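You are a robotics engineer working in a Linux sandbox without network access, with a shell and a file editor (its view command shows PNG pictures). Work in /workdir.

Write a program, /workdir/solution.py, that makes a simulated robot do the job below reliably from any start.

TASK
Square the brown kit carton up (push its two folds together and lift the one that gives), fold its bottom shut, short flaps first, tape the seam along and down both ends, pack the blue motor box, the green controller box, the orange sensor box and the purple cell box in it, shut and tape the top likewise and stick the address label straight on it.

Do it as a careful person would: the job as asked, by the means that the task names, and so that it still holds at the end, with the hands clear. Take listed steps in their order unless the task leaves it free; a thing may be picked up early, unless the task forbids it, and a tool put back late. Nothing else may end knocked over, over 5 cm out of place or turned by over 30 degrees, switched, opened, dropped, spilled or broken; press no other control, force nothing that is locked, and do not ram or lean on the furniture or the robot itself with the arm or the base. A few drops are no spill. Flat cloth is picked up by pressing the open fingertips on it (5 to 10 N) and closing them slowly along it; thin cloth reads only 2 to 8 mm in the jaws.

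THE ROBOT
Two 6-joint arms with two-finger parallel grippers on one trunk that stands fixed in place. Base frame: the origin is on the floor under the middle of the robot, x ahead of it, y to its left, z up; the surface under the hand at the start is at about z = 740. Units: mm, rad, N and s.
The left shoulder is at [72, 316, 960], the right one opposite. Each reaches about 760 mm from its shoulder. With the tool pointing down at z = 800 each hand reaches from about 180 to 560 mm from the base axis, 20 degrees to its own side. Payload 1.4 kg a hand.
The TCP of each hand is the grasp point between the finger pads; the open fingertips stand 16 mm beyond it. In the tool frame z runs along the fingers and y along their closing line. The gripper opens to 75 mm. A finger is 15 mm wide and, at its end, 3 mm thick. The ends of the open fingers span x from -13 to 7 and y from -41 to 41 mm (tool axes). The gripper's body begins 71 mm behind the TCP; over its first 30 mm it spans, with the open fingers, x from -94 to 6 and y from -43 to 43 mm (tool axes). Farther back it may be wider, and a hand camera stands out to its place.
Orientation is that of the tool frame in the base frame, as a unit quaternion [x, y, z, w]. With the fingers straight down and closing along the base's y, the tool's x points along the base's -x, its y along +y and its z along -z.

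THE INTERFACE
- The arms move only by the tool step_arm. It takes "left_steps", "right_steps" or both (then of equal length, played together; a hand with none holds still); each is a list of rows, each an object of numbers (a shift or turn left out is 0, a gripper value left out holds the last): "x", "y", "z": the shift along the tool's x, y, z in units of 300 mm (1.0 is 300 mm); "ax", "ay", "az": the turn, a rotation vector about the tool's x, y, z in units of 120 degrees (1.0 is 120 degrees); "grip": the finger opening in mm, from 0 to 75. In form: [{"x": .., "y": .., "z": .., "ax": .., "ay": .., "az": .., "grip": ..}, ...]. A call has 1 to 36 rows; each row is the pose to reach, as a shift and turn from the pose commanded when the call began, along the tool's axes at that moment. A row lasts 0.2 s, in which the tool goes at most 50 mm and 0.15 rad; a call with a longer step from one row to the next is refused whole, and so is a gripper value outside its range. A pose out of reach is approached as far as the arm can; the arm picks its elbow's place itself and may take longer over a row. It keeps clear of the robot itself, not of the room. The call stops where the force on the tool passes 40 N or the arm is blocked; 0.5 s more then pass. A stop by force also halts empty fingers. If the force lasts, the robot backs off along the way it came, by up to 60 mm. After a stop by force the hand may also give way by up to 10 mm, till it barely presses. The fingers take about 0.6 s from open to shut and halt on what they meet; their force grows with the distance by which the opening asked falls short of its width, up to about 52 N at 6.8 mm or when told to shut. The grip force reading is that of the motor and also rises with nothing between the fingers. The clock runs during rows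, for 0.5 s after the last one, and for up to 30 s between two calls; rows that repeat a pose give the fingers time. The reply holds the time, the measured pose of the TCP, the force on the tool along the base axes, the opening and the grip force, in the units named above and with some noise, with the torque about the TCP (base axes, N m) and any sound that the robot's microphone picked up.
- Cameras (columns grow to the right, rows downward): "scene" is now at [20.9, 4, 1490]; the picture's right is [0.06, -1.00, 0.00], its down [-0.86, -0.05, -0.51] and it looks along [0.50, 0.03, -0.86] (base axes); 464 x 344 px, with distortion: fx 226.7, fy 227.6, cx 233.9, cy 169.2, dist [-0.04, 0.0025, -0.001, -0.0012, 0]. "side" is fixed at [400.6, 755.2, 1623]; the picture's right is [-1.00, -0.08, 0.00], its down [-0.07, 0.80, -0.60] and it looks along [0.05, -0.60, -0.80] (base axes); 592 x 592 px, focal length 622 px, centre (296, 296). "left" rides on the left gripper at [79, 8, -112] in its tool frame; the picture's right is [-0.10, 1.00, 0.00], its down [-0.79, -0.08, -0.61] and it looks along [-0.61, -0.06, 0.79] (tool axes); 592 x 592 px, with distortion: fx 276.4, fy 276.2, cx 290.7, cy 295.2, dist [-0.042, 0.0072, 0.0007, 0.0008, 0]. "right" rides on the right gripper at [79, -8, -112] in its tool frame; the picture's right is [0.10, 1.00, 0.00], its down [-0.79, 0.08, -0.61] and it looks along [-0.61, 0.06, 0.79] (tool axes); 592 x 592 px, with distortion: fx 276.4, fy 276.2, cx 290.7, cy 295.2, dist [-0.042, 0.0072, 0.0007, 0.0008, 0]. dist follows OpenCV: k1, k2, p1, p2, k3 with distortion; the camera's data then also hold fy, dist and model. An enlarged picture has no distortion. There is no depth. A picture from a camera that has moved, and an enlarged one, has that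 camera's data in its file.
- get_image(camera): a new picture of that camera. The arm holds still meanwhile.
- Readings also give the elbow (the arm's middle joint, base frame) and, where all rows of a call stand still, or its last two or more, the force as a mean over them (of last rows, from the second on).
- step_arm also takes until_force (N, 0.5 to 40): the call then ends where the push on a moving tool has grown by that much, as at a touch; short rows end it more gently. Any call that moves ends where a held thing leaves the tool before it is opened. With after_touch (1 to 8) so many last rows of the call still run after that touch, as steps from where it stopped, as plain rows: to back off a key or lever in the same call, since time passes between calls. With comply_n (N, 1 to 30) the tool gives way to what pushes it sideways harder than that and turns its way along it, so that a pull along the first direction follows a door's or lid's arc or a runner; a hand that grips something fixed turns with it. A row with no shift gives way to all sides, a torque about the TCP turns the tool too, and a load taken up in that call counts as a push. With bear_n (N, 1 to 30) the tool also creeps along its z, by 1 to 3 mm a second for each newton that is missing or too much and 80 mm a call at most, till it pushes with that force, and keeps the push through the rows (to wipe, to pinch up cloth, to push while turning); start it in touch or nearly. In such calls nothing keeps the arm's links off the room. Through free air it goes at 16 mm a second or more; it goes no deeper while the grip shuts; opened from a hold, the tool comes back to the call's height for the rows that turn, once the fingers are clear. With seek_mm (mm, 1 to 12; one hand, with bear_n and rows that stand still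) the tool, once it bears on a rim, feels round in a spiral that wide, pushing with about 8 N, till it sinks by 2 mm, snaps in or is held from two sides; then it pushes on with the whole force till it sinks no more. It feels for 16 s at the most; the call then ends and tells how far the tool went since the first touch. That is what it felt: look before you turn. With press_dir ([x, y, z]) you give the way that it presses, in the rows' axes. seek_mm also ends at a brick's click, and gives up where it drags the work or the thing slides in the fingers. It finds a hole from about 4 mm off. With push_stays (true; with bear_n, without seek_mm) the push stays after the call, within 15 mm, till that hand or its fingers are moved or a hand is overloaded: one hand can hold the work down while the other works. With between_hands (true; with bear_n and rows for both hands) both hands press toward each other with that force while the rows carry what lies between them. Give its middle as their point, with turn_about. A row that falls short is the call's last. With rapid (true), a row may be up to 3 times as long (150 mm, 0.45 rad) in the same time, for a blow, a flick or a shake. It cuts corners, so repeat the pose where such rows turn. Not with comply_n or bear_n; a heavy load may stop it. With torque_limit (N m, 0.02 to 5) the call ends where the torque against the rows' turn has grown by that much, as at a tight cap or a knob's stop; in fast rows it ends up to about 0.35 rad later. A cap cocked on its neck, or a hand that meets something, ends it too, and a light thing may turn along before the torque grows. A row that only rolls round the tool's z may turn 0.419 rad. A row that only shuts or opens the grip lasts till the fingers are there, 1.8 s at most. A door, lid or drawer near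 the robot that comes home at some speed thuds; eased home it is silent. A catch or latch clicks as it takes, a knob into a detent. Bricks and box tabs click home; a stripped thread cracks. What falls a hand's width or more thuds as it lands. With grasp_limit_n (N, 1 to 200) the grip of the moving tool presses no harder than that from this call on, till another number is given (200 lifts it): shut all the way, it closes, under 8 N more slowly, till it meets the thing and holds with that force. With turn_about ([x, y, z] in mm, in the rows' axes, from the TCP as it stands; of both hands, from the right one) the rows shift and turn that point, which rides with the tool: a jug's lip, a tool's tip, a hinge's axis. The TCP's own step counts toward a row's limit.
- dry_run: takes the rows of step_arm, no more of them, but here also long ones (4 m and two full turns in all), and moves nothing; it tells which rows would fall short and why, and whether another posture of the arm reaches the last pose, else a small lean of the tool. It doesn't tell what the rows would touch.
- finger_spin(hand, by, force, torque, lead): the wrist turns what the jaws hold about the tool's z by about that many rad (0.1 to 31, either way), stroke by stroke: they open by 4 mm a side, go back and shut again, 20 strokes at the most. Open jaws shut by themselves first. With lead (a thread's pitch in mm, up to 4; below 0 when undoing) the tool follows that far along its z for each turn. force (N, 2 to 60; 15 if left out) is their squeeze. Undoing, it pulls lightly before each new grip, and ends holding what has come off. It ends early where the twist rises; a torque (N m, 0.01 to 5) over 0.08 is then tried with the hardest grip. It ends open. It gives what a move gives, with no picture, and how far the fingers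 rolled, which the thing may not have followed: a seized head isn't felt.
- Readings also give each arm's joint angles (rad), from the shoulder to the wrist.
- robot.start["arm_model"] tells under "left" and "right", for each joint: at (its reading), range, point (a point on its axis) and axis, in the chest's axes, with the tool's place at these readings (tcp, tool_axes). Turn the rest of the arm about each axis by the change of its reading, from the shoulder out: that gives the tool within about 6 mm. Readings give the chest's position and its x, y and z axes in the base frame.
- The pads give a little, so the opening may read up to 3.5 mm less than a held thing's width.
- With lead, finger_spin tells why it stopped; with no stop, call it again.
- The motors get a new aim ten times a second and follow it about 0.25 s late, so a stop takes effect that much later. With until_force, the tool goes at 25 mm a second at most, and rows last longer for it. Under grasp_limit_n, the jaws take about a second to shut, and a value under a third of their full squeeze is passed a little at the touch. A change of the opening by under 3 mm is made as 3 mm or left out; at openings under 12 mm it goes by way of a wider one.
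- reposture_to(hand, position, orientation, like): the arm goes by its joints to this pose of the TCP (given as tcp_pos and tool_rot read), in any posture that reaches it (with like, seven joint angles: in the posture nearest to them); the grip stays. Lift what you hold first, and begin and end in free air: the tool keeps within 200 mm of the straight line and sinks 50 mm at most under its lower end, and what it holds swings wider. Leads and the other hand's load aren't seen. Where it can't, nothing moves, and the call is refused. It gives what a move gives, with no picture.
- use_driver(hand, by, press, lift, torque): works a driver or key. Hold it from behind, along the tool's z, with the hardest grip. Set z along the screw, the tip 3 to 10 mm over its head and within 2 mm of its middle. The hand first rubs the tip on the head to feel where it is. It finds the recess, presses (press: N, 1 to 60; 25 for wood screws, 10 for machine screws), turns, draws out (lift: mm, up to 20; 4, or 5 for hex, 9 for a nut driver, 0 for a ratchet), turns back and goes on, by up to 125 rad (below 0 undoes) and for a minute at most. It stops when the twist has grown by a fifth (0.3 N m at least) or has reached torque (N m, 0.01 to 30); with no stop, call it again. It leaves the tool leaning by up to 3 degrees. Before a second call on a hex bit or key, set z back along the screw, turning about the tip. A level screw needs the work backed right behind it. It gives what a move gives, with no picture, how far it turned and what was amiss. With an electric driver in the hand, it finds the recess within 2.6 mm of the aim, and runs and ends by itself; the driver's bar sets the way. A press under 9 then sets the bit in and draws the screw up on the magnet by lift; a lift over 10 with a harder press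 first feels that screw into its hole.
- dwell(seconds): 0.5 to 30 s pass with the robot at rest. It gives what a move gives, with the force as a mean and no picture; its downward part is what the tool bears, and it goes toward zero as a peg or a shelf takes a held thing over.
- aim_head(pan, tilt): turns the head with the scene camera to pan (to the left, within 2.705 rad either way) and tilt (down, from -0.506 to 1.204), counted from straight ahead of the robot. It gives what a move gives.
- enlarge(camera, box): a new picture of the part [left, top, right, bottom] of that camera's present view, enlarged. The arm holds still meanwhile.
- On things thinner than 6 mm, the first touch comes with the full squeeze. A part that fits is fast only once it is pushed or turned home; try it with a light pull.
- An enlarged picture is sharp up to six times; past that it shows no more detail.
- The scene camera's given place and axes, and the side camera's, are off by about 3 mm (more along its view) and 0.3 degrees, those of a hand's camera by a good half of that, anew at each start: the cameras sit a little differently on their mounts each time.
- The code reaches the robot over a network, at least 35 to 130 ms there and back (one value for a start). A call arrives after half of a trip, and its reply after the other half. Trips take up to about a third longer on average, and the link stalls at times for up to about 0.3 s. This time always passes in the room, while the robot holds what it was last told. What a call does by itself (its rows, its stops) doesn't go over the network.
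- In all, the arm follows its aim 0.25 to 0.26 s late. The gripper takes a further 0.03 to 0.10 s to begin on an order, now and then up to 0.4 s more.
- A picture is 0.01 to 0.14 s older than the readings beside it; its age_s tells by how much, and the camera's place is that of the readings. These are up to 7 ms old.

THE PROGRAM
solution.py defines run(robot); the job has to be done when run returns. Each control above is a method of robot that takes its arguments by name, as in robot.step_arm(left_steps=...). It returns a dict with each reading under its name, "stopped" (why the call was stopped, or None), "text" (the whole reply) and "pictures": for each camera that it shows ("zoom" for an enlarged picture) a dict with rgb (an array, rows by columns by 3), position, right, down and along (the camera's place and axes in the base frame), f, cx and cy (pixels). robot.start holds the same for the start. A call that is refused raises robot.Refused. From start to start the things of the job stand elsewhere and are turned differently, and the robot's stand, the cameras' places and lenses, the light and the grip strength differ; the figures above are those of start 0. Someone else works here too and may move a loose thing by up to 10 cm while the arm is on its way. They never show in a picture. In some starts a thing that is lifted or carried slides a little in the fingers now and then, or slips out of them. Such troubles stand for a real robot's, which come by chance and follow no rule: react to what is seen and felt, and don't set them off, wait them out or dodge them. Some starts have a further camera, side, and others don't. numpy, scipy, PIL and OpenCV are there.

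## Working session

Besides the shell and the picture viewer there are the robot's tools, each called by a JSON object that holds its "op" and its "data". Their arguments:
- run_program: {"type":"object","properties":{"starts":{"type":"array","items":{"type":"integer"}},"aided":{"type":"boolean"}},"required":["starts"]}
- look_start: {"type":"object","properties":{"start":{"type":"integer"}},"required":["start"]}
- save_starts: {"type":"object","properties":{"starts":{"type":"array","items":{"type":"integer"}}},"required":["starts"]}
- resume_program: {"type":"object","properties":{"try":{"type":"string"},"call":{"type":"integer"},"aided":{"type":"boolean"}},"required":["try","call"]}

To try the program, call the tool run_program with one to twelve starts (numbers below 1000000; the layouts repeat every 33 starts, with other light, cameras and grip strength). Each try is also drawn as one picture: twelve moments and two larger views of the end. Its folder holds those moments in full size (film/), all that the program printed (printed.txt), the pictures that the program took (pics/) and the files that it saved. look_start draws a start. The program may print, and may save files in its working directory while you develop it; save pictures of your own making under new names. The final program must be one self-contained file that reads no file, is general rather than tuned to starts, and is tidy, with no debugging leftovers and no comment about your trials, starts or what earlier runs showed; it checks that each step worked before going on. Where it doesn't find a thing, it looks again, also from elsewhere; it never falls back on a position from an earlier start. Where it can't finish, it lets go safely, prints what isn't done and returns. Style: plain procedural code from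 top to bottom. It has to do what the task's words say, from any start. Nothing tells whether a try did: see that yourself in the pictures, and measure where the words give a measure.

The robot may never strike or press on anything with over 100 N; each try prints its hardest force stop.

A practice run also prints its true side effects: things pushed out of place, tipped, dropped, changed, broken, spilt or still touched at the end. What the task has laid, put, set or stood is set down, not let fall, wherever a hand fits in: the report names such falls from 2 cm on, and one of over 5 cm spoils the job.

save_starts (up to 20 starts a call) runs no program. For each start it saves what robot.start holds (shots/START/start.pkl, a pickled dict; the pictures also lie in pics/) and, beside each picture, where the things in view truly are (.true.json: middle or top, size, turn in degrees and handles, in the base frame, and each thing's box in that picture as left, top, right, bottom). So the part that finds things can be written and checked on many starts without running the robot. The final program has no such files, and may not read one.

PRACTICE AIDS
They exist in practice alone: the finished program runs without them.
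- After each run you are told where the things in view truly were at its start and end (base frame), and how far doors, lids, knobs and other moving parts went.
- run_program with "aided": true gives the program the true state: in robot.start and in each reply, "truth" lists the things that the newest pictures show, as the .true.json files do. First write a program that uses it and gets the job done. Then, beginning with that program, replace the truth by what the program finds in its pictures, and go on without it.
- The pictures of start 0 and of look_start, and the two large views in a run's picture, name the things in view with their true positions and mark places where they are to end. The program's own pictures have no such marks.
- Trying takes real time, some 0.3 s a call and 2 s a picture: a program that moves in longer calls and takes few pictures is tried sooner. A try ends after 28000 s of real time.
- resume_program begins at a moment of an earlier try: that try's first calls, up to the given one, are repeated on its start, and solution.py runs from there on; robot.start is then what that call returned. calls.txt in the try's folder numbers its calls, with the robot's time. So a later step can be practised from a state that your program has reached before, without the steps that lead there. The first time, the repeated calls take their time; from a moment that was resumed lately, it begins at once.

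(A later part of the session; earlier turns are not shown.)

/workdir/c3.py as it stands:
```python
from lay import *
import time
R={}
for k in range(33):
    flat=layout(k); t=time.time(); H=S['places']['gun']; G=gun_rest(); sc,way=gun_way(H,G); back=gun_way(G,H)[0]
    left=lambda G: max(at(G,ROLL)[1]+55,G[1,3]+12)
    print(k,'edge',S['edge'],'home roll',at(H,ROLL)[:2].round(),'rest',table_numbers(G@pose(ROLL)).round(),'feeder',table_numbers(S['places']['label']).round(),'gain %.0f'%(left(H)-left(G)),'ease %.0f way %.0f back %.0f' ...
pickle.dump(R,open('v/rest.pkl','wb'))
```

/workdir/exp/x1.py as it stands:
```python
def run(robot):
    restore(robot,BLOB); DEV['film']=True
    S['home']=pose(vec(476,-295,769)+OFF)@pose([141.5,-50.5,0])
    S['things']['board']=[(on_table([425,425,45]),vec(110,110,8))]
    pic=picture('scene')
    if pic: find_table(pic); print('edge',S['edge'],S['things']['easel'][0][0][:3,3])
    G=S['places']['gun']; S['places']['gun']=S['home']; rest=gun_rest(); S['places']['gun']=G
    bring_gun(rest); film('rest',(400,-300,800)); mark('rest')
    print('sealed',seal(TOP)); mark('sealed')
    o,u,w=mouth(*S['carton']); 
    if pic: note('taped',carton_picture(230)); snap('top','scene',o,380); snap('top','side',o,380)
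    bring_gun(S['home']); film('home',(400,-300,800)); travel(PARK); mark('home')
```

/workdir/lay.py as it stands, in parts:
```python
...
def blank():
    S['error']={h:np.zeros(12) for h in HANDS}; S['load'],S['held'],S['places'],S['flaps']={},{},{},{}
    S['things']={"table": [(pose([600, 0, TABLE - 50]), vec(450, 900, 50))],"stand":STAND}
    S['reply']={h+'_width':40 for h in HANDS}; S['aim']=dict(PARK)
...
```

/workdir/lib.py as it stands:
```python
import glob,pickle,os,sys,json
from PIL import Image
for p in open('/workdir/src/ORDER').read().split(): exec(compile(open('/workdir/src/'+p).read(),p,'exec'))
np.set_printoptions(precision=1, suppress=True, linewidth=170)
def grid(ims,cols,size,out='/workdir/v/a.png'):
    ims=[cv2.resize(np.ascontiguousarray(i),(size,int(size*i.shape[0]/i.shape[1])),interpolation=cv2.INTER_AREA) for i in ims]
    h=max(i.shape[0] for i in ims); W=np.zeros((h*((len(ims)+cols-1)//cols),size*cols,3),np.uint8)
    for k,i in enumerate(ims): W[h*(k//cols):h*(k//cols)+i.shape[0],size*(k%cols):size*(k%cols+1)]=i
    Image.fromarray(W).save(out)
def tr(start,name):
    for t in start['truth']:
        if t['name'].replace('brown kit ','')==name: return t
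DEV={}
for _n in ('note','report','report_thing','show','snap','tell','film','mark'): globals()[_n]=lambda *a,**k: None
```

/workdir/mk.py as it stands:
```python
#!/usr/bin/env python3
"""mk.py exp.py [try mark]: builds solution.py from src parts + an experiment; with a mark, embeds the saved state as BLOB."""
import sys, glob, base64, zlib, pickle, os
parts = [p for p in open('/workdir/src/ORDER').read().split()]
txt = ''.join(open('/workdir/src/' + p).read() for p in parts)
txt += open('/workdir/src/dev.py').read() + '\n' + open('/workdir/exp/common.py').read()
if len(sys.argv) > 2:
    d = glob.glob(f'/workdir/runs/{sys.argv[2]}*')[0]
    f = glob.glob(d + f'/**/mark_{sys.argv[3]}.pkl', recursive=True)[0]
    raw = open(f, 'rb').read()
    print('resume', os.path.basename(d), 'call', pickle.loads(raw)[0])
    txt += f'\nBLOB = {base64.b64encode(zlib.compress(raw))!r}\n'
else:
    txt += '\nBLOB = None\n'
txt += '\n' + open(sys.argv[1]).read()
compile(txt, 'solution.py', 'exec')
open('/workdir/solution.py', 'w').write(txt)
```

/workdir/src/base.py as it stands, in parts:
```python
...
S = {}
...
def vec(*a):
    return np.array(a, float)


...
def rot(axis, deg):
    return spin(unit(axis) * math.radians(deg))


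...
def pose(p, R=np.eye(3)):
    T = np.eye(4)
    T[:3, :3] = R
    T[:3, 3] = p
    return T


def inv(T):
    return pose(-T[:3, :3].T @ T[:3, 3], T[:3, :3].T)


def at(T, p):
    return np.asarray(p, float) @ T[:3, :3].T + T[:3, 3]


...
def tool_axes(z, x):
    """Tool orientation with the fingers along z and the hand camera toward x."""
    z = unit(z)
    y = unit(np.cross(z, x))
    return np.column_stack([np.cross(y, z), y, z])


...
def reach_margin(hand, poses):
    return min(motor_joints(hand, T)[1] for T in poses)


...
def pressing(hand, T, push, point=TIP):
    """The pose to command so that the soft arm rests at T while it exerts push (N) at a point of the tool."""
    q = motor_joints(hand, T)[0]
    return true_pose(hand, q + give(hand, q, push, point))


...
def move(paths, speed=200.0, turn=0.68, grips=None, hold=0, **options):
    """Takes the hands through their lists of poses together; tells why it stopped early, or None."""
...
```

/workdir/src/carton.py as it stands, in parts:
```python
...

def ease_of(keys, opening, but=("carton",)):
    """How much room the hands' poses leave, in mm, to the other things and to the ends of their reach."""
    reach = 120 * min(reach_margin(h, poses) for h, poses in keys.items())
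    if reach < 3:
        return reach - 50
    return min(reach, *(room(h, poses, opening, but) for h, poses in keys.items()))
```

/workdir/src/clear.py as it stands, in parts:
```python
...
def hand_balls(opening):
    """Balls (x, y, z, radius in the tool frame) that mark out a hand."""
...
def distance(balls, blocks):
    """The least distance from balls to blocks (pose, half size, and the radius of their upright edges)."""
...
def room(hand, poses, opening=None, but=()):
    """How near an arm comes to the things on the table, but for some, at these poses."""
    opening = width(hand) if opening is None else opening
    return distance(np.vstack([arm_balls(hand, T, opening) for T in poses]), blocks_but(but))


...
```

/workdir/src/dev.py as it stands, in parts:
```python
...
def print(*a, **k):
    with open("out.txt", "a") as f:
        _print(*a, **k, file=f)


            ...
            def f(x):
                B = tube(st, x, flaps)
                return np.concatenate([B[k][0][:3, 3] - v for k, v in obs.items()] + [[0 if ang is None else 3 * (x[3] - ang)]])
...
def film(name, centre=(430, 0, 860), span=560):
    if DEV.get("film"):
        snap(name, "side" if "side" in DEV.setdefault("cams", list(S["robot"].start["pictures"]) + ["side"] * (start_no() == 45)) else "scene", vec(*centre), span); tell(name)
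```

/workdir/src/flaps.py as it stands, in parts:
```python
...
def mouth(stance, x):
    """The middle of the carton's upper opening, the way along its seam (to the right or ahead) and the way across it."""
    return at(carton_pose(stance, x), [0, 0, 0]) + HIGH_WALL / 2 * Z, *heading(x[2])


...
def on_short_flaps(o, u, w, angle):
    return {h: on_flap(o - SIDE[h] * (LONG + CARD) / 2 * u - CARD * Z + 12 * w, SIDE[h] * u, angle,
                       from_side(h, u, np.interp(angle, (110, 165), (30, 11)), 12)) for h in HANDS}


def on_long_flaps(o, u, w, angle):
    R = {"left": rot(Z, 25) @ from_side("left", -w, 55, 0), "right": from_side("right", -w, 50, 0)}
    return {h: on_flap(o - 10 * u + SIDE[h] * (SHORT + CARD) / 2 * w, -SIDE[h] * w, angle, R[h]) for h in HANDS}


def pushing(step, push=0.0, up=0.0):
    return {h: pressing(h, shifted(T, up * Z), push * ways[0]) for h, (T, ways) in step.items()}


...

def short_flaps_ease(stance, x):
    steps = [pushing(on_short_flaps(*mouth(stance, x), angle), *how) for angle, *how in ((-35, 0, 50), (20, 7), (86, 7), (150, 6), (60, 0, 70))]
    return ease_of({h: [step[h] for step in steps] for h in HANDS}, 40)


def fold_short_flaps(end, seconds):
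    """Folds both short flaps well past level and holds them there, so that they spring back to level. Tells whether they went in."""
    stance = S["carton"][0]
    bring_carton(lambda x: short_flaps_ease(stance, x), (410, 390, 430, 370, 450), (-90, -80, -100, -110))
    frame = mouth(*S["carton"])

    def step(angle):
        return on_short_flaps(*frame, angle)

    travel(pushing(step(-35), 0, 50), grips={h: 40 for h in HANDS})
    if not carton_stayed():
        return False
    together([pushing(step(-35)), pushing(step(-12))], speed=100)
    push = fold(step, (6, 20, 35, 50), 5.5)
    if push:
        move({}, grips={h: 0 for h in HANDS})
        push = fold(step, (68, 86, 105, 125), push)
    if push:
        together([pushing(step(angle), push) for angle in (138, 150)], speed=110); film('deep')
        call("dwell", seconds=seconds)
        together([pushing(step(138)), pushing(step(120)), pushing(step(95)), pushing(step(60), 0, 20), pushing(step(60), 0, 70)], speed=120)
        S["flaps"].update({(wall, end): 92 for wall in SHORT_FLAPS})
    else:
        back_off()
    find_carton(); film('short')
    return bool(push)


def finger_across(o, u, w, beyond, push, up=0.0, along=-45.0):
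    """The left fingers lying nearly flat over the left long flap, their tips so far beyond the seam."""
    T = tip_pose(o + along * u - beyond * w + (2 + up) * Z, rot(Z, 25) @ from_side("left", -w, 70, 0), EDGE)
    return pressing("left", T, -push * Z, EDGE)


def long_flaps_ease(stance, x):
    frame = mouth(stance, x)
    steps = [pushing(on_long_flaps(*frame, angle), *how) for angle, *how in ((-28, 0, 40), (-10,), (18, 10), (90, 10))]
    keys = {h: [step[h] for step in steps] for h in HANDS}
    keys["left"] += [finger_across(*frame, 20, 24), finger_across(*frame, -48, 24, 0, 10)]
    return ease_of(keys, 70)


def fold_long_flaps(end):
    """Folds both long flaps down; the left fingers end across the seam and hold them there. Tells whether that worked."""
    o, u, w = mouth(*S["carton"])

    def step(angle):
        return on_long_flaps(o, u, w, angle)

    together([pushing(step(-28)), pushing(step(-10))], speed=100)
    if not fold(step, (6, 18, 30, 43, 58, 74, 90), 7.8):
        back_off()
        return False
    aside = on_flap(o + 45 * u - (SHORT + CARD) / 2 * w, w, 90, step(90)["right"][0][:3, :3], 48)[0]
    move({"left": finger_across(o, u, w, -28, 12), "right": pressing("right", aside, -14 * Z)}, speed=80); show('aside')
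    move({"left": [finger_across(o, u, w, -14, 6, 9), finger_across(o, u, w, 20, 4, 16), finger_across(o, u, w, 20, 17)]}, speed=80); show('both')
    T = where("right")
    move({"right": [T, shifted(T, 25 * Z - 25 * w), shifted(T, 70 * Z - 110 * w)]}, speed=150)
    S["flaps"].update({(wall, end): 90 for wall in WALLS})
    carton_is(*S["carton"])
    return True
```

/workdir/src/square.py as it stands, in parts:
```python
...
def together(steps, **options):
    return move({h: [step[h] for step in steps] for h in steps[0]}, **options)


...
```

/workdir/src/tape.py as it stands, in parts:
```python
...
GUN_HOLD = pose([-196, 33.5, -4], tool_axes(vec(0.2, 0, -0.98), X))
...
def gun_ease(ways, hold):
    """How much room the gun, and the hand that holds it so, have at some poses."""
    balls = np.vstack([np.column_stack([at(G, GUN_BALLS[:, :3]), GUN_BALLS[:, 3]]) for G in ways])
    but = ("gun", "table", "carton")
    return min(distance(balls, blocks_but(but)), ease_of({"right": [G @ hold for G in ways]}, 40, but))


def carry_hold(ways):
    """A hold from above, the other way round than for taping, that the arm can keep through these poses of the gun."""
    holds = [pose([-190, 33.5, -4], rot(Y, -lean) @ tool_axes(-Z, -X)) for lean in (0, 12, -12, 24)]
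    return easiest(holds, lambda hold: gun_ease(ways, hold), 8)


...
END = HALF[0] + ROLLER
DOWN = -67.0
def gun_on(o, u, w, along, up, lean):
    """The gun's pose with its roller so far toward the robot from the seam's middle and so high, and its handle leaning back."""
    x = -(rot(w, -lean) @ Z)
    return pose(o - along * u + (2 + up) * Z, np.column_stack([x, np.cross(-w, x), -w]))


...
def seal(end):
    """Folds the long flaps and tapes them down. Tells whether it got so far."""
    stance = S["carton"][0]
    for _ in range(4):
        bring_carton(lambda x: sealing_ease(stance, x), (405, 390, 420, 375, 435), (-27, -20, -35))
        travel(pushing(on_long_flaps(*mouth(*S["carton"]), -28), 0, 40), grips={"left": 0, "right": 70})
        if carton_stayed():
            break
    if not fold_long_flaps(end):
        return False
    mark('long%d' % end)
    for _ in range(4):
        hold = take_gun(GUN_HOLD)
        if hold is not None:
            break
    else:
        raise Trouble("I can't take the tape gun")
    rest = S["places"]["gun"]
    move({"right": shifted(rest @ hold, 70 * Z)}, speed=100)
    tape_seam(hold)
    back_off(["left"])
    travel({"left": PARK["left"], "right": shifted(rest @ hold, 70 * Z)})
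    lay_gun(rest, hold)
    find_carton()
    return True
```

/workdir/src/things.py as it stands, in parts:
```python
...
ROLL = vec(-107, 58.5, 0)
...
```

```bash
cd /workdir && cat > c4.py <<'E'
from lay import *
blank(); S['edge']=200
def parts(st,x):
    o,u,w=mouth(st,x)
    stops = ((-END - 28, -45, 3, 0), (-END, DOWN, 3, 6), (-END, 20, 7, 0), (END + 14, 14, 47, 0), (END, DOWN, 47, -6), (END + 45, -50, 25, 0))
    ways = [gun_on(o, u, w, *stop[:3]) for stop in stops]
    pressed = [pressing("right", G @ GUN_HOLD, -stop[3] * u + 4 * Z, inv(GUN_HOLD)[:3, 3]) for G, stop in zip(ways, stops)]
    return [long_flaps_ease(st,x)]+[gun_ease([G],GUN_HOLD) for G in ways]+[120*reach_margin('right',[p]) for p in pressed]
for st in ('upright','bottom up'):
  for yaw in (-15,-27,-38):
    for cx in (390,420,450):
      print(st,yaw,cx,' | '.join('%4.0f(%2d)'%(min(p),np.argmin(p)) for p in [parts(st,vec(cx,cy,yaw,90)) for cy in (-80,-40,0,40,80,120)]))
E
python3 c4.py
```

```text
upright -15 390  -56( 5) |  -42( 0) |  -29( 0) |  -15( 0) |  -11( 5) |  -11( 5)
upright -15 420  -56( 5) |  -46( 0) |  -32( 0) |  -19( 0) |  -10( 0) |   -3( 0)
upright -15 450  -52( 5) |  -49( 0) |  -37( 0) |  -27( 0) |  -18( 0) |  -12( 0)
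upright -27 390  -41( 0) |  -29( 0) |  -18( 0) |  -14( 5) |  -14( 5) |  -14( 5)
upright -27 420  -48( 0) |  -36( 0) |  -26( 0) |  -17( 0) |   -9( 0) |   -1( 0)
upright -27 450  -49( 0) |  -44( 0) |  -34( 0) |  -25( 0) |  -17( 0) |  -51( 0)
upright -38 390  -38( 0) |  -27( 0) |  -17( 0) |  -14( 5) |  -56( 0) |  -73( 0)
upright -38 420  -46( 0) |  -35( 0) |  -25( 0) |  -54( 0) |  -70( 0) |  -88( 0)
upright -38 450  -48( 0) |  -50( 0) |  -63( 0) |  -81( 0) | -107( 0) | -118( 0)
bottom up -15 390    7( 0) |   20( 0) |   25( 0) |   12( 4) |    6( 4) |    7( 4)
bottom up -15 420    4( 0) |   18( 0) |   25( 0) |   25( 0) |   24( 7) |   14( 9)
bottom up -15 450    0( 0) |   14( 0) |   17( 7) |   12( 7) |    5( 7) |  -54( 1)
bottom up -27 390   24( 0) |    9( 4) |   -3( 4) |    4( 4) |  -50( 0) |  -71( 0)
bottom up -27 420   19( 0) |   25( 0) |   25( 0) |   11( 0) |  -59( 0) |  -79( 0)
bottom up -27 450   12( 0) |   22( 0) |   16( 0) |  -52( 0) |  -73( 0) |  -98( 0)
bottom up -38 390    4( 4) |    4( 0) |  -62( 0) |  -79( 0) |  -97( 0) | -115( 0)
bottom up -38 420  -70( 0) |  -84( 0) |  -99( 0) | -113( 0) | -126( 0) | -137( 0)
bottom up -38 450  -70( 0) |  -83( 0) |  -97( 0) | -110( 0) | -123( 0) | -133( 0)
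```

```bash
cd /workdir && python3 - <<'E'
s=open('src/carton.py').read()
a=s.index('def ease_of(')
s=s[:a]+'''def ease_of(keys, opening, but=("carton",), pressed=None):
    """How much room the hands' poses leave, in mm, to the other things and, also as commanded when pressing, to the ends of their reach."""
    reach = 120 * min(reach_margin(h, poses + (pressed or {}).get(h, [])) for h, poses in keys.items())
    if reach < 3:
        return reach - 50
    return min(reach, *(room(h, poses, opening, but) for h, poses in keys.items()))


def by_hand(steps):
    return {h: [step[h] for step in steps] for h in steps[0]}
'''
open('src/carton.py','w').write(s)
s=open('src/square.py').read()
s=s.replace("return move({h: [step[h] for step in steps] for h in steps[0]}, **options)","return move(by_hand(steps), **options)")
open('src/square.py','w').write(s)
s=open('src/flaps.py').read()
a=s.index('def short_flaps_ease'); b=s.index('def fold_short_flaps')
s=s[:a]+'''def short_flaps_ease(stance, x):
    steps = [(on_short_flaps(*mouth(stance, x), angle), *how) for angle, *how in ((-35, 0, 50), (-35, 0, 0), (20, 7, 0), (86, 7, 0), (150, 6, 0), (60, 0, 70))]
    return ease_of(by_hand([pushing(step, 0, up) for step, _, up in steps]), 40, pressed=by_hand([pushing(*step) for step in steps]))


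'''+s[b:]
a=s.index('def long_flaps_ease'); b=s.index('def fold_long_flaps')
s=s[:a]+'''def long_flaps_ease(stance, x):
    frame = mouth(stance, x)
    steps = [(on_long_flaps(*frame, angle), *how) for angle, *how in ((-28, 0, 40), (-28, 0, 0), (18, 10, 0), (90, 10, 0))]
    keys, pressed = by_hand([pushing(step, 0, up) for step, _, up in steps]), by_hand([pushing(*step) for step in steps])
    keys["left"].append(finger_across(*frame, -48, 0, 0, 10))
    pressed["left"] += [finger_across(*frame, 20, 24), finger_across(*frame, -48, 24, 0, 10)]
    return ease_of(keys, 70, pressed=pressed)


'''+s[b:]
open('src/flaps.py','w').write(s)
E
python3 c4.py
```

```text
upright -15 390  -56( 5) |  -11( 5) |  -11( 5) |  -11( 5) |  -11( 5) |  -11( 5)
upright -15 420  -56( 5) |   11( 5) |   13( 5) |   13( 5) |   13( 5) |   13( 5)
upright -15 450  -52( 5) |   14( 5) |   19( 5) |   19( 5) |   19( 5) |   15( 7)
upright -27 390  -14( 5) |  -14( 5) |  -14( 5) |  -14( 5) |  -14( 5) |  -14( 5)
upright -27 420    7( 5) |    7( 5) |    7( 5) |    7( 5) |    7( 5) |    7( 5)
upright -27 450   25( 0) |   25( 0) |   25( 0) |   25( 0) |   19( 0) |  -51( 0)
upright -38 390  -14( 5) |  -14( 5) |  -14( 5) |  -14( 5) |  -56( 0) |  -73( 0)
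upright -38 420    8( 5) |    8( 5) |    8( 5) |  -54( 0) |  -70( 0) |  -88( 0)
upright -38 450  -48( 0) |  -50( 0) |  -63( 0) |  -81( 0) | -107( 0) | -118( 0)
bottom up -15 390   21( 5) |   22( 4) |   25( 0) |   12( 4) |    6( 4) |    7( 4)
bottom up -15 420   21( 5) |   25( 0) |   25( 0) |   25( 0) |   24( 7) |   14( 9)
bottom up -15 450   18( 7) |   19( 7) |   17( 7) |   12( 7) |    5( 7) |  -54( 1)
bottom up -27 390   25( 0) |    9( 4) |   -3( 4) |    4( 4) |  -50( 0) |  -71( 0)
bottom up -27 420   25( 0) |   25( 0) |   25( 0) |   11( 0) |  -59( 0) |  -79( 0)
bottom up -27 450   21( 0) |   22( 0) |   16( 0) |  -52( 0) |  -73( 0) |  -98( 0)
bottom up -38 390    4( 4) |    4( 0) |  -62( 0) |  -79( 0) |  -97( 0) | -115( 0)
bottom up -38 420  -70( 0) |  -84( 0) |  -99( 0) | -113( 0) | -126( 0) | -137( 0)
bottom up -38 450  -70( 0) |  -83( 0) |  -97( 0) | -110( 0) | -123( 0) | -133( 0)
```

```bash
cd /workdir && sed -i 's/(405, 390, 420, 375, 435), (-27, -20, -35))/(430, 415, 445, 400, 460), (-22, -28, -15))/' src/tape.py && ./mk.py exp/x1.py 078 short && ./dry.py | cut -c1-200 | grep -v '^\[' 
```

```text
resume 078_start45 call 383
bring [ 407.1   90.4 -104.1   86.6] [430.  100.  -22.   86.6] 14.532306320568525
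slide [ 407.1   90.4 -104.1   86.6] [430.  100.  -22.   86.6] left [-1, -1, 40] 25.0
sealed True
dry ok, t 123
```

{"op": "resume_program", "data": {"try": "078_start45", "call": 383, "aided": true}}

```text
start 45: the program crashed; ended at 573 s after 36 calls; force stops 0; side effects: none; picture: runs/079_start45/film.png
truly, at the start (base frame, mm): brown kit carton middle [479.0, 34.0, 742.0], turned -90.0 degrees; blue motor box middle [431.0, 501.0, 762.0], turned -42.0 degrees; brown kit carton inside top [435.0, 34.0, 818.0], turned -90.0 degrees; green controller box middle [499.0, 429.0, 759.0], turned -49.0 degrees; orange sensor box middle [354.0, 425.0, 760.0], turned -51.0 degrees; purple cell box middle [424.0, 353.0, 759.0], turned -40.0 degrees; address label middle [529.0, -450.0, 815.0], turned -90.0 degrees; red tape gun middle [476.0, -295.0, 769.0], turned 0.0 degrees; label feeder middle [555.0, -450.0, 777.0], turned -90.0 degrees; brown kit carton right bottom flap middle [394.0, -151.0, 744.0], turned to -0.0 degrees (shut 90.0, open 0.0); order board middle [425.0, 425.0, 744.0], turned -45.0 degrees; brown kit carton back bottom flap middle [390.0, -116.0, 751.0], turned to 0.0 degrees (shut 90.0, open 0.0); brown kit carton right wall middle [479.0, -151.0, 744.0], turned to 2.0 degrees (shut 90.0, open 0.0); brown kit carton back wall middle [479.0, -116.0, 751.0], turned to 178.0 degrees (shut 90.0, open 0.0); brown kit carton back top flap middle [568.0, -116.0, 751.0], turned to 0.0 degrees (shut 90.0, open 0.0)
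truly, at the end (base frame, mm): brown kit carton middle [481.0, 73.0, 792.0], turned -104.0 degrees; blue motor box middle [458.0, 104.0, 761.0], turned -17.0 degrees; green controller box middle [404.0, 118.0, 758.0], turned -16.0 degrees; orange sensor box middle [443.0, 30.0, 759.0], turned -12.0 degrees; purple cell box middle [399.0, 46.0, 768.0], turned -6.0 degrees; address label middle [529.0, -450.0, 815.0], turned -90.0 degrees; red tape gun middle [426.0, -271.0, 769.0], turned 61.0 degrees; label feeder middle [555.0, -450.0, 777.0], turned -90.0 degrees; brown kit carton right wall middle [378.0, -19.0, 792.0], turned to 87.5 degrees (shut 90.0, open 0.0); order board middle [425.0, 425.0, 744.0], turned -45.0 degrees; brown kit carton right top flap middle [386.0, 18.0, 838.0], turned to 92.3 degrees (shut 90.0, open 0.0); brown kit carton right bottom flap middle [386.0, 18.0, 746.0], turned to 89.9 degrees (shut 90.0, open 0.0); brown kit carton front top flap middle [482.0, 73.0, 881.0], turned to -1.3 degrees (shut 90.0, open 0.0); brown kit carton back bottom flap middle [368.0, 95.0, 742.0], turned to 90.2 degrees (shut 90.0, open 0.0); brown kit carton back top flap middle [331.0, 105.0, 881.0], turned to 0.7 degrees (shut 90.0, open 0.0); brown kit carton left wall middle [434.0, 197.0, 792.0], turned to 87.5 degrees (shut 90.0, open 0.0)
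truly, parts that move: brown kit carton right bottom flap turns from 90 (shut) to 0 (open) degrees: -0 at the start, -0 to 97.7 on the way, 89.9 at the end; brown kit carton back bottom flap turns from 90 (shut) to 0 (open) degrees: 0 at the start, 0 to 90.5 on the way, 90.2 at the end; brown kit carton right wall turns from 90 (shut) to 0 (open) degrees: 2 at the start, 2 to 87.5 on the way, 87.5 at the end; brown kit carton back wall turns from 90 (shut) to 0 (open) degrees: 178 at the start, 92.5 to 178 on the way, 92.5 at the end; brown kit carton back top flap turns from 90 (shut) to 0 (open) degrees: 0 at the start, 0 to 1 on the way, 0.7 at the end; brown kit carton front top flap turns from 90 (shut) to 0 (open) degrees: 0.8 at the start, -3 to 1.4 on the way, -1.3 at the end; brown kit carton right top flap turns from 90 (shut) to 0 (open) degrees: 0.9 at the start, 0.9 to 152.2 on the way, 92.3 at the end; brown kit carton left top flap turns from 90 (shut) to 0 (open) degrees: 1.2 at the start, 1.2 to 158.2 on the way, 95.9 at the end
Traceback (most recent call last):
  File "solution.py", line 1957, in run
    bring_gun(rest); film('rest',(400,-300,800)); mark('rest')
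    ~~~~~~~~~^^^^^^
  File "solution.py", line 1536, in bring_gun
    raise Trouble("I can't move the tape gun")
<run_path>.Trouble: I can't move the tape gun
```

```bash
cd /workdir; cat runs/079*/out.txt | cut -c1-220; ls runs/079_start45 runs/079_start45/pics | tr '\n' ' '; grep -o '^#[0-9]* [a-z_]* {[^}]*}' runs/079*/log.txt | tr '\n' ';' | cut -c1-2500
```

```text
edge 279.0 [938.5   0.  854.9]
[386] SEEN gun [ 430.2 -268.3   60.4] ([426.0, -271.0, 769.0], 61.0, 0)
[389] at gun r tip [ 426.5 -315.4  772.6] off [ 6.5  1.7 39.4] roff [ 0.1 -0.8  0.1] F [ 1.  -0.8 20.5] w 50.1 m 0.86 
[393] SEEN gun [ 430.3 -269.9   60. ] ([426.0, -271.0, 769.0], 61.0, 0)
[396] at gun r tip [ 420.8 -325.2  761.4] off [-1.4 -9.3 28.3] roff [-1.9  0.4  0.2] F [-3.5 -3.6 13.9] w 50.1 m 0.85 
[400] SEEN gun [ 431.8 -266.3   60. ] ([426.0, -271.0, 769.0], 61.0, 0)
[403] at gun r tip [ 423.3 -320.9  766.6] off [  0.  -10.   33.2] roff [-1.7  0.1 -0.2] F [-2.3 -4.8 16.1] w 50.1 m 0.85 
[407] SEEN gun [ 431.8 -266.    60. ] ([426.0, -271.0, 769.0], 61.0, 0)
[410] at gun r tip [ 423.8 -321.9  766.6] off [  0.7 -12.6  32.8] roff [-1.7  0.1 -0.2] F [-3.6 -4.1 15.9] w 50.1 m 0.85 
[414] SEEN gun [ 430.7 -268.1   60. ] ([426.0, -271.0, 769.0], 61.0, 0)
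[417] at gun r tip [ 422.9 -321.7  765.7] off [ 1.4 -7.9 32.5] roff [-1.5  0.1  0.1] F [-1.6 -3.  14.7] w 50.1 m 0.86 
runs/079_start45: calls.txt film film.png log.txt out.txt pics printed.txt rec.jsonl solution.py  runs/079_start45/pics: 454_zoom.json 454_zoom.png 455_scene.json 455_scene.png 457_right.json 457_right.png 464_right.json 464_right.png 471_right.json 471_right.png 478_right.json 478_right.png 486_right.json 486_right.png #384 get_image {'camera': 'scene'};#385 step_arm {'right_steps': 10, 'rapid': True};#386 get_image {'camera': 'right'};#387 step_arm {'right_steps': 4};#388 step_arm {'right_steps': 1};#389 step_arm {'right_steps': 1};#390 step_arm {'right_steps': 1};#391 step_arm {'right_steps': 2};#392 step_arm {'right_steps': 2, 'rapid': True};#393 get_image {'camera': 'right'};#394 step_arm {'right_steps': 4};#395 step_arm {'right_steps': 1};#396 step_arm {'right_steps': 1};#397 step_arm {'right_steps': 1};#398 step_arm {'right_steps': 2};#399 step_arm {'right_steps': 2, 'rapid': True};#400 get_image {'camera': 'right'};#401 step_arm {'right_steps': 4};#402 step_arm {'right_steps': 1};#403 step_arm {'right_steps': 1};#404 step_arm {'right_steps': 1};#405 step_arm {'right_steps': 2};#406 step_arm {'right_steps': 2, 'rapid': True};#407 get_image {'camera': 'right'};#408 step_arm {'right_steps': 4};#409 step_arm {'right_steps': 1};#410 step_arm {'right_steps': 1};#411 step_arm {'right_steps': 1};#412 step_arm {'right_steps': 2};#413 step_arm {'right_steps': 2, 'rapid': True};#414 get_image {'camera': 'right'};#415 step_arm {'right_steps': 4};#416 step_arm {'right_steps': 1};#417 step_arm {'right_steps': 1};#418 step_arm {'right_steps': 1};#419 step_arm {'right_steps': 2};
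```

```bash
cd /workdir && grep -l "turned r tip" runs/0[3-6]*/out.txt | head -3; grep -h -E " at r| shut r| lifted r|turned r|down r" $(grep -l "mark rest" runs/0[3-6]*/out.txt | head -1) | cut -c1-170; python3 - <<'E'
from lay import *
blank()
G=pose([0,0,769.]); roll=[(G @ pose(ROLL), vec(54.5, 54.5, 25), 54.5)]
for x in (-190,-198,-206,-214):
    print(x,[(lean,[round(distance(np.column_stack([at(G@pose([x,33.5,z],rot(Y,-lean)@tool_axes(-Z,-X)),hand_balls(44)[:,:3]),hand_balls(44)[:,3]]),roll)) for z in (-4,4)]) for lean in (0,12,20,28)])
T=G@GUN_HOLD; print(distance(np.column_stack([at(T,hand_balls(50)[:,:3]),hand_balls(50)[:,3]]),roll), (rot(Y,-20)@tool_axes(-Z,-X))[:,2])
E
python3 -c "
from PIL import Image
Image.open('/workdir/runs/079_start45/pics/457_right.png').resize((800,800)).save('/workdir/v/a.png')"
```

```text
runs/030_start45/out.txt
runs/032_start45/out.txt
runs/033_start45/out.txt
-190 [(0, [-11, -4]), (12, [-4, 4]), (20, [1, 8]), (28, [5, 9])]
-198 [(0, [-3, -3]), (12, [2, 4]), (20, [5, 10]), (28, [11, 16])]
-206 [(0, [3, 5]), (12, [10, 10]), (20, [13, 16]), (28, [18, 22])]
-214 [(0, [3, 11]), (12, [15, 18]), (20, [21, 23]), (28, [26, 29])]
25.47810066314443 [ 0.3  0.  -0.9]
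```

View /workdir/v/a.png

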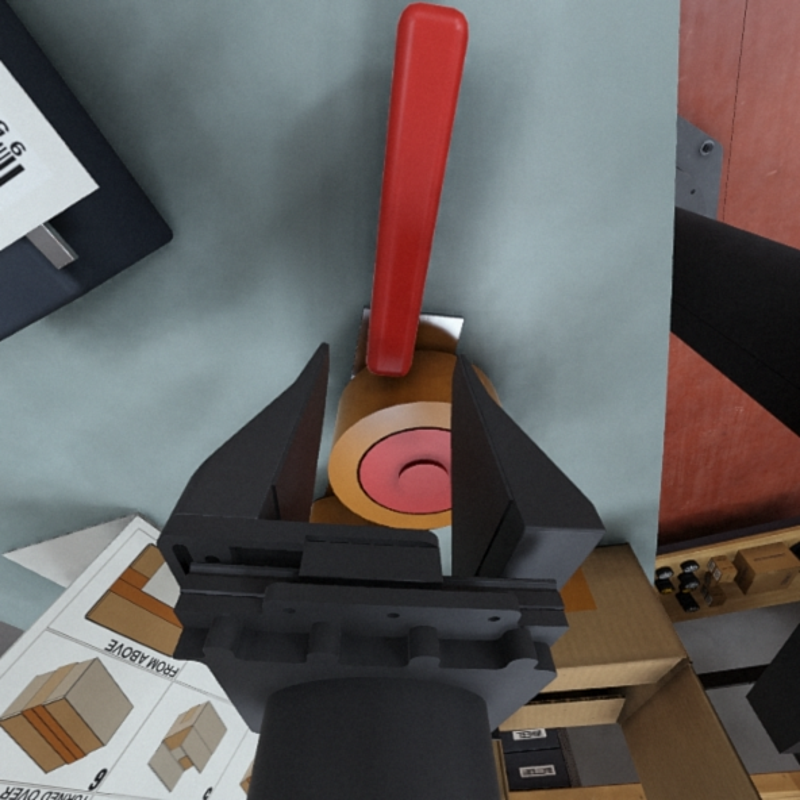

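```bash
cd /workdir && sed -i 's/holds = \[pose(\[-190, 33.5, -4\], rot(Y, -lean) @ tool_axes(-Z, -X)) for lean in (0, 12, -12, 24)\]/holds = [pose([back, 33.5, -4], rot(Y, -lean) @ tool_axes(-Z, -X)) for back, lean in ((-202, 20), (-199, 30), (-208, 10))]/' src/tape.py && python3 c3.py | awk '{print $1,$3,$(NF-8),$(NF-7),$(NF-5),$(NF-3),$(NF-1),$NF}' | tr '\n' '|'; sed -i "s/    pic=picture('scene')/    del S['things']['easel']; pic=picture('scene')/" exp/x1.py; ./mk.py exp/x1.py 078 short && ./dry.py | cut -c1-200 | grep -v '^\['
```

```text
0 279.0 gain 80 25 15 15 0.2s|1 276.0 gain 80 25 23 23 0.2s|2 279.0 gain 80 25 18 18 0.2s|3 225.0 gain 80 25 14 14 0.3s|4 333.0 gain 80 25 25 25 0.1s|5 195.0 gain 100 25 19 19 0.2s|6 225.0 gain 80 25 14 14 0.1s|7 273.0 gain 80 25 20 20 0.1s|8 279.0 gain 80 25 25 25 0.1s|9 282.0 gain 80 25 12 12 0.2s|10 201.0 gain 80 25 16 16 0.1s|11 324.0 gain 80 25 10 10 0.1s|12 270.0 gain 80 25 24 24 0.1s|13 195.0 gain 80 25 13 13 0.2s|14 273.0 gain 80 25 25 25 0.1s|15 276.0 gain 80 25 25 25 0.1s|16 324.0 gain 80 25 20 20 0.1s|17 225.0 gain 80 25 19 19 0.1s|18 321.0 gain 80 25 25 25 0.1s|19 327.0 gain 80 25 11 11 0.1s|20 195.0 gain 80 25 18 18 0.2s|21 228.0 gain 80 23 12 12 0.3s|22 324.0 gain 80 25 6 6 1.9s|23 225.0 gain 80 25 15 15 0.2s|24 324.0 gain 80 25 19 19 0.1s|25 228.0 gain 80 25 11 11 0.1s|26 222.0 gain 80 25 10 10 0.2s|27 198.0 gain 80 14 -22 -22 5.8s|28 276.0 gain 80 25 11 11 0.3s|29 327.0 gain 80 25 24 24 0.2s|30 222.0 gain 80 25 25 25 0.3s|31 276.0 gain 80 25 24 24 0.2s|32 195.0 gain 80 24 11 11 0.8s|resume 078_start45 call 383
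bring [ 407.1   90.4 -104.1   86.6] [430.  100.  -22.   86.6] 14.532306320568525
slide [ 407.1   90.4 -104.1   86.6] [430.  100.  -22.   86.6] left [-1, -1, 40] 25.0
sealed True
dry ok, t 124
```

{"op": "resume_program", "data": {"try": "078_start45", "call": 383, "aided": true}}

```text
start 45: the program crashed; ended at 622 s after 66 calls; force stops 0; side effects: kit carton front top is still touched; picture: runs/080_start45/film.png
truly, at the start (base frame, mm): brown kit carton middle [479.0, 34.0, 742.0], turned -90.0 degrees; blue motor box middle [431.0, 501.0, 762.0], turned -42.0 degrees; brown kit carton inside top [435.0, 34.0, 818.0], turned -90.0 degrees; green controller box middle [499.0, 429.0, 759.0], turned -49.0 degrees; orange sensor box middle [354.0, 425.0, 760.0], turned -51.0 degrees; purple cell box middle [424.0, 353.0, 759.0], turned -40.0 degrees; address label middle [529.0, -450.0, 815.0], turned -90.0 degrees; red tape gun middle [476.0, -295.0, 769.0], turned 0.0 degrees; label feeder middle [555.0, -450.0, 777.0], turned -90.0 degrees; brown kit carton right bottom flap middle [394.0, -151.0, 744.0], turned to -0.0 degrees (shut 90.0, open 0.0); order board middle [425.0, 425.0, 744.0], turned -45.0 degrees; brown kit carton back bottom flap middle [390.0, -116.0, 751.0], turned to 0.0 degrees (shut 90.0, open 0.0); brown kit carton right wall middle [479.0, -151.0, 744.0], turned to 2.0 degrees (shut 90.0, open 0.0); brown kit carton back wall middle [479.0, -116.0, 751.0], turned to 178.0 degrees (shut 90.0, open 0.0); brown kit carton back top flap middle [568.0, -116.0, 751.0], turned to 0.0 degrees (shut 90.0, open 0.0)
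truly, at the end (base frame, mm): brown kit carton middle [453.0, 164.0, 792.0], turned -23.0 degrees; blue motor box middle [419.0, 146.0, 760.0], turned 64.0 degrees; green controller box middle [397.0, 95.0, 758.0], turned 65.0 degrees; orange sensor box middle [490.0, 120.0, 759.0], turned 69.0 degrees; purple cell box middle [467.0, 79.0, 768.0], turned 74.0 degrees; address label middle [529.0, -450.0, 815.0], turned -90.0 degrees; brown kit carton left top flap middle [358.0, 123.0, 834.0], turned to 98.0 degrees (shut 90.0, open 0.0); brown kit carton front top flap middle [438.0, 129.0, 843.0], turned to 90.5 degrees (shut 90.0, open 0.0); brown kit carton back top flap middle [410.0, 46.0, 869.0], turned to 47.8 degrees (shut 90.0, open 0.0); brown kit carton left wall middle [323.0, 136.0, 792.0], turned to 87.5 degrees (shut 90.0, open 0.0); brown kit carton back wall middle [398.0, 20.0, 792.0], turned to 92.5 degrees (shut 90.0, open 0.0); brown kit carton right top flap middle [493.0, 62.0, 838.0], turned to 92.2 degrees (shut 90.0, open 0.0); brown kit carton left bottom flap middle [359.0, 123.0, 745.0], turned to 89.8 degrees (shut 90.0, open 0.0); red tape gun middle [332.0, -418.0, 769.0], turned 60.0 degrees; brown kit carton back bottom flap middle [414.0, 56.0, 742.0], turned to 90.1 degrees (shut 90.0, open 0.0); brown kit carton right bottom flap middle [493.0, 62.0, 745.0], turned to 89.8 degrees (shut 90.0, open 0.0)
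truly, parts that move: brown kit carton right bottom flap turns from 90 (shut) to 0 (open) degrees: -0 at the start, -0 to 89.9 on the way, 89.8 at the end; brown kit carton back bottom flap turns from 90 (shut) to 0 (open) degrees: 0 at the start, 0 to 90.2 on the way, 90.1 at the end; brown kit carton right wall turns from 90 (shut) to 0 (open) degrees: 2 at the start, 2 to 87.5 on the way, 87.5 at the end; brown kit carton back wall turns from 90 (shut) to 0 (open) degrees: 178 at the start, 92.5 to 178 on the way, 92.5 at the end; brown kit carton back top flap turns from 90 (shut) to 0 (open) degrees: 0 at the start, -0.3 to 90.4 on the way, 47.8 at the end; brown kit carton left wall turns from 90 (shut) to 0 (open) degrees: 87.5 at the start, 87.5 to 87.5 on the way, 87.5 at the end; brown kit carton left top flap turns from 90 (shut) to 0 (open) degrees: 95.9 at the start, 95.7 to 98 on the way, 98 at the end; brown kit carton right top flap turns from 90 (shut) to 0 (open) degrees: 92.3 at the start, 92.2 to 92.3 on the way, 92.2 at the end
Traceback (most recent call last):
  File "solution.py", line 1958, in run
    print('sealed',seal(TOP)); mark('sealed')
                   ~~~~^^^^^
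  File "solution.py", line 1640, in seal
    raise Trouble("I can't take the tape gun")
<run_path>.Trouble: I can't take the tape gun
```

```bash
cd /workdir && cat runs/080*/out.txt | cut -c1-250; ls runs/080_start45 runs/080_start45/pics | tr '\n' ' '
```

```text
edge 279.0 [803.5   0.  854.9]
[386] SEEN gun [ 431. -268.   60.] ([426.0, -271.0, 769.0], 61.0, 0)
[388] at gun r tip [ 419.8 -321.8  749.8] off [2.3 0.  2.9] roff [ 0.1 -0.3  0. ] F [ 0.  -0.7  0.1] w 50.1 m 0.88 
[389] gripped r tip [ 419.4 -321.9  749.4] off [ 1.9 -0.1  2.5] roff [ 0.  -0.4  0. ] F [-1.1 -0.4  0.8] w 21.9 m 0.88 
[392] laid r tip [ 322.8 -470.   750.3] off [2.1 0.  3.2] roff [-0.5 -0.5  0.1] F [-0.5 -0.4 -0.3] w 21.9 m 0.33 
[395] SEEN gun [ 335.5 -414.4   60. ] ([332.0, -418.0, 769.0], 60.0, 0)
[396] rest carton ([481.0, 73.0, 792.0], -104.0, 90) ltf=95.9 lw=87.5
== mark rest call 396 t 552.9
bring [ 407.1   90.4 -104.1   86.6] [430.  100.  -22.   86.6] 14.532306320568525
slide [ 407.1   90.4 -104.1   86.6] [430.  100.  -22.   86.6] left [-1, -1, 40] 25.0
[398] stayed [ 0.1  0.5 -0.1 -0.1] 104/104
[401] pinched l tip [343.4 153.8 883.6] off [-0.4 -1.2  0.5] roff [ 0.1 -0.2 -0.1] F [-0.1  0.  -0.7] w 3.0 m 0.41 
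[403] slid l tip [356.3  46.8 885. ] off [-3.9 -0.5 -3.5] roff [-0.1  0.3 -1. ] F [-1.6  1.9 -1.4] w 3.0 m 0.84 
[407] SEEN upright [428.6  95.2 -22.9  87.1] share 0.94 TRUE upright [426.6  93.7 -23.9  87.5] rms 0.5 err [ 2.   1.5  1.  -0.4]
[409] stayed [ 0.2  0.1 -0.1 -0.1] 95/100
[411] 6 7.8 {'l': ([-2.0, -1.0], 0.5), 'r': ([-3.0, -7.0], 0.5)} carton ([455.0, 165.0, 792.0], -24.0, 90) bbf=90.2 btf=6.8 bw=92.5 ftf=7.0 lbf=89.9 ltf=95.7 lw=87.5 rtf=92.2 rw=87.5
[412] 18 7.8 {'l': ([-6.0, -2.0], 0.5), 'r': ([-6.0, -16.0], 0.5)} carton ([455.0, 165.0, 792.0], -24.0, 90) bbf=90.2 btf=21.2 bw=92.5 ftf=21.1 lbf=89.9 ltf=95.7 lw=87.5 rtf=92.2 rw=87.5
[413] 30 6.8 {'l': ([-2.0, -1.0], 0.4), 'r': ([-2.0, -15.0], -0.2)} carton ([455.0, 165.0, 792.0], -24.0, 90) bbf=90.2 btf=29.3 bw=92.5 ftf=30.1 lbf=89.9 ltf=95.7 lw=87.5 rtf=92.2 rw=87.5
[414] 43 6.6 {'l': ([1.0, -1.0], 0.3), 'r': ([4.0, -16.0], -1.0)} carton ([455.0, 165.0, 792.0], -24.0, 90) bbf=90.2 btf=38.8 bw=92.5 ftf=41.6 lbf=89.9 ltf=95.7 lw=87.5 rtf=92.2 rw=87.5
[415] 58 7.5 {'l': ([-0.0, -1.0], 0.3), 'r': ([6.0, -15.0], -1.8)} carton ([455.0, 165.0, 792.0], -24.0, 90) bbf=90.2 btf=56.1 bw=92.5 ftf=61.0 lbf=89.9 ltf=95.7 lw=87.5 rtf=92.2 rw=87.5
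[416] 74 7.7 {'l': ([-3.0, -2.0], 0.1), 'r': ([4.0, -9.0], -2.0)} carton ([455.0, 165.0, 792.0], -24.0, 90) bbf=90.2 btf=78.3 bw=92.5 ftf=82.7 lbf=89.9 ltf=95.7 lw=87.5 rtf=92.2 rw=87.5
[417] 90 7.0 {'l': ([6.0, -1.0], -0.1), 'r': ([11.0, -6.0], -2.0)} carton ([455.0, 165.0, 792.0], -24.0, 90) bbf=90.2 btf=90.4 bw=92.5 ftf=90.4 lbf=89.9 ltf=95.7 lw=87.5 rtf=92.2 rw=87.5
[418] aside l tip [392.6 129.  862.2] off [0. 0. 0.] roff [0. 0. 0.] F [0.2 0.2 1.3] w 0.0 m 0.26 stopped in row 4 (right hand): the arm was blocked (hand on something 
[418] aside r tip [467.6  64.8 863. ] off [0. 0. 0.] roff [0. 0. 0.] F [-1.3 -0.3  1.6] w 69.7 m 0.91 stopped in row 4 (right hand): the arm was blocked (hand on something 
[419] both l tip [395.3 103.1 853.4] off [ 60.8 -21.6  69.3] roff [-10.7 -17.5  -3.2] F [ 0.6  2.7 20.9] w 0.0 m 0.57 
[419] both r tip [464.2  62.  859.4] off [-3.4 -2.8 -3.7] roff [-0.9  1.2 -0. ] F [ 0.7 -0.7  1.2] w 69.7 m 0.91 
== mark long1 call 420 t 592.6
[423] SEEN gun [ 332.6 -413.9   61.5] ([332.0, -418.0, 769.0], 60.0, 0)
[426] at gun r tip [ 310.3 -481.3  764.2] off [-18.9 -19.1  27.3] roff [-3.7  2.5 -1. ] F [ 0.2 -1.9  1.4] w 49.9 m 0.76 
[430] SEEN gun [ 332.1 -413.3   61.5] ([332.0, -418.0, 769.0], 60.0, 0)
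[433] at gun r tip [ 310.1 -479.9  764. ] off [-18.9 -18.1  27.2] roff [-3.7  2.7 -0.9] F [-0.7 -0.7  1.2] w 49.9 m 0.76 
[437] SEEN gun [ 332.2 -413.1   61.5] ([332.0, -418.0, 769.0], 60.0, 0)
[440] at gun r tip [ 309.8 -480.2  764.3] off [-19.1 -18.9  27.4] roff [-3.6  2.6 -0.9] F [ 0.3 -0.3  0.3] w 49.9 m 0.76 
[444] SEEN gun [ 331.7 -413.4   61.5] ([332.0, -418.0, 769.0], 60.0, 0)
[447] at gun r tip [ 308.9 -480.3  764.8] off [-19.8 -18.1  28.1] roff [-3.7  2.7 -0.9] F [-0.6  0.   0.9] w 49.9 m 0.76 
runs/080_start45: calls.txt film film.png log.txt mark_long1.pkl mark_rest.pkl n0398_carton.pkl n0407_carton.pkl n0409_carton.pkl out.txt pics printed.txt rec.jsonl s0396_rest.png solution.py  runs/080_start45/pics: 455_zoom.json 455_zoom.png 456_scene.json 456_scene.png 458_right.json 458_right.png 467_right.json 467_right.png 468_zoom.json 468_zoom.png 470_zoom.json 470_zoom.png 480_zoom.json 480_zoom.png 482_zoom.json 482_zoom.png 497_right.json 497_right.png 504_right.json 504_right.png 511_right.json 511_right.png 518_right.json 518_right.png 
```

```bash
cd /workdir && grep -E '^#(418|424|425|426) ' runs/080*/log.txt | cut -c1-1100; python3 -c "
from PIL import Image
a=Image.open('/workdir/runs/080_start45/film.png'); print(a.size); w,h=a.size
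b=Image.new('RGB',(1500,620)); b.paste(a.crop((0,h-int(h*0.42),w,h)).resize((900,int(900*h*0.42/w))),(0,0)); b.paste(Image.open('/workdir/runs/080_start45/pics/497_right.png'),(905,0)); b.save('/workdir/v/a.png')"
```

```text
#418 step_arm {'left_steps': 4, 'right_steps': 4} real 155.5 stopped=stopped in row 4 (right hand): the arm was blocked (hand on something outside); the commanded pose is now the measured one | t: 587.9 | left_tcp_pos: [390.3, 138.6, 861.6] | left_tool_rot: [0.582, 0.565, -0.396, 0.431] | left_wrist_force: [0.2, 0.2, 1.3] | left_torque: [-0.02, 0.02, -0.01] | left_width: 0.0 | left_finger_force: 0.1 | left_joint angles: [0.054, 0.407, 0.0, 2.168, 0.323, 0.332, -1.374] | right_tcp_pos: [468.2, 44.0, 859.8] | right_tool_rot: [-0.501, 0.746, 0.239, 0.369] | right_wrist_force: [-1.3, -0.3, 1.6] | right_torque: [0.09, 0.05, 0.02] | right_width: 69.7 | right_finger_force: 0.0 | right_joint angles: [0.595, 0.613, 0.0, 1.735, -0.031, 1.129, -0.393] | left joints allow a turn about the tool's z of: [0.524, -3.665] | right joints allow a turn about the tool's z of: [2.443, -1.571] | stops so far: 1 | stopped in row 4 (right hand): the arm was blocked (hand on something outside); the commanded pose is now the measured one
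#424 step_arm {'right_steps': 4} real 205.4 stopped=None | t: 599.5 | left_tcp_pos: [386.5, 108.9, 852.1] | left_tool_rot: [0.593, 0.588, -0.344, 0.429] | left_wrist_force: [-0.1, 1.1, 20.0] | left_torque: [-0.16, 0.06, 0.01] | left_width: 0.0 | left_finger_force: 1.3 | left_joint angles: [0.183, 0.332, 0.0, 2.332, -0.103, 0.496, -1.042] | right_tcp_pos: [306.5, -476.4, 786.8] | right_tool_rot: [0.855, 0.512, 0.047, -0.067] | right_wrist_force: [0.6, 0.9, 1.5] | right_torque: [0.05, -0.02, -0.02] | right_width: 49.9 | right_finger_force: 0.1 | right_joint angles: [-0.824, 0.525, 0.0, 2.028, 0.702, 1.45, 1.23] | right joints allow a turn about the tool's z of: [0.698, -3.491] | stops so far: 1
#425 step_arm {'right_steps': 1} real 208.6 stopped=None | t: 600.3 | left_tcp_pos: [386.5, 108.9, 852.1] | left_tool_rot: [0.593, 0.588, -0.344, 0.429] | left_wrist_force: [-0.2, 0.7, 20.6] | left_torque: [-0.13, 0.09, 0.03] | left_width: 0.0 | left_finger_force: 1.3 | left_joint angles: [0.183, 0.332, 0.0, 2.332, -0.103, 0.496, -1.042] | right_tcp_pos: [308.6, -474.6, 779.6] | right_tool_rot: [0.855, 0.512, 0.046, -0.068] | right_wrist_force: [-3.1, 1.4, 1.2] | right_torque: [0.05, -0.05, 0.03] | right_width: 49.9 | right_finger_force: 0.0 | right_joint angles: [-0.815, 0.545, 0.0, 2.033, 0.677, 1.452, 1.243] | right joints allow a turn about the tool's z of: [0.698, -3.491] | stops so far: 1
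#426 step_arm {'right_steps': 1} real 211.5 stopped=None | t: 601.1 | left_tcp_pos: [386.5, 108.9, 852.1] | left_tool_rot: [0.593, 0.588, -0.344, 0.429] | left_wrist_force: [0.6, 0.1, 20.5] | left_torque: [-0.18, 0.13, 0.01] | left_width: 0.0 | left_finger_force: 1.1 | left_joint angles: [0.183, 0.332, 0.0, 2.332, -0.103, 0.496, -1.042] | right_tcp_pos: [311.8, -471.4, 773.7] | right_tool_rot: [0.855, 0.512, 0.046, -0.068] | right_wrist_force: [0.2, -1.9, 1.4] | right_torque: [0.04, 0.04, 0.05] | right_width: 49.9 | right_finger_force: 0.0 | right_joint angles: [-0.799, 0.56, 0.0, 2.039, 0.654, 1.452, 1.255] | right joints allow a turn about the tool's z of: [0.698, -3.491] | stops so far: 1
(1280, 1000)
```

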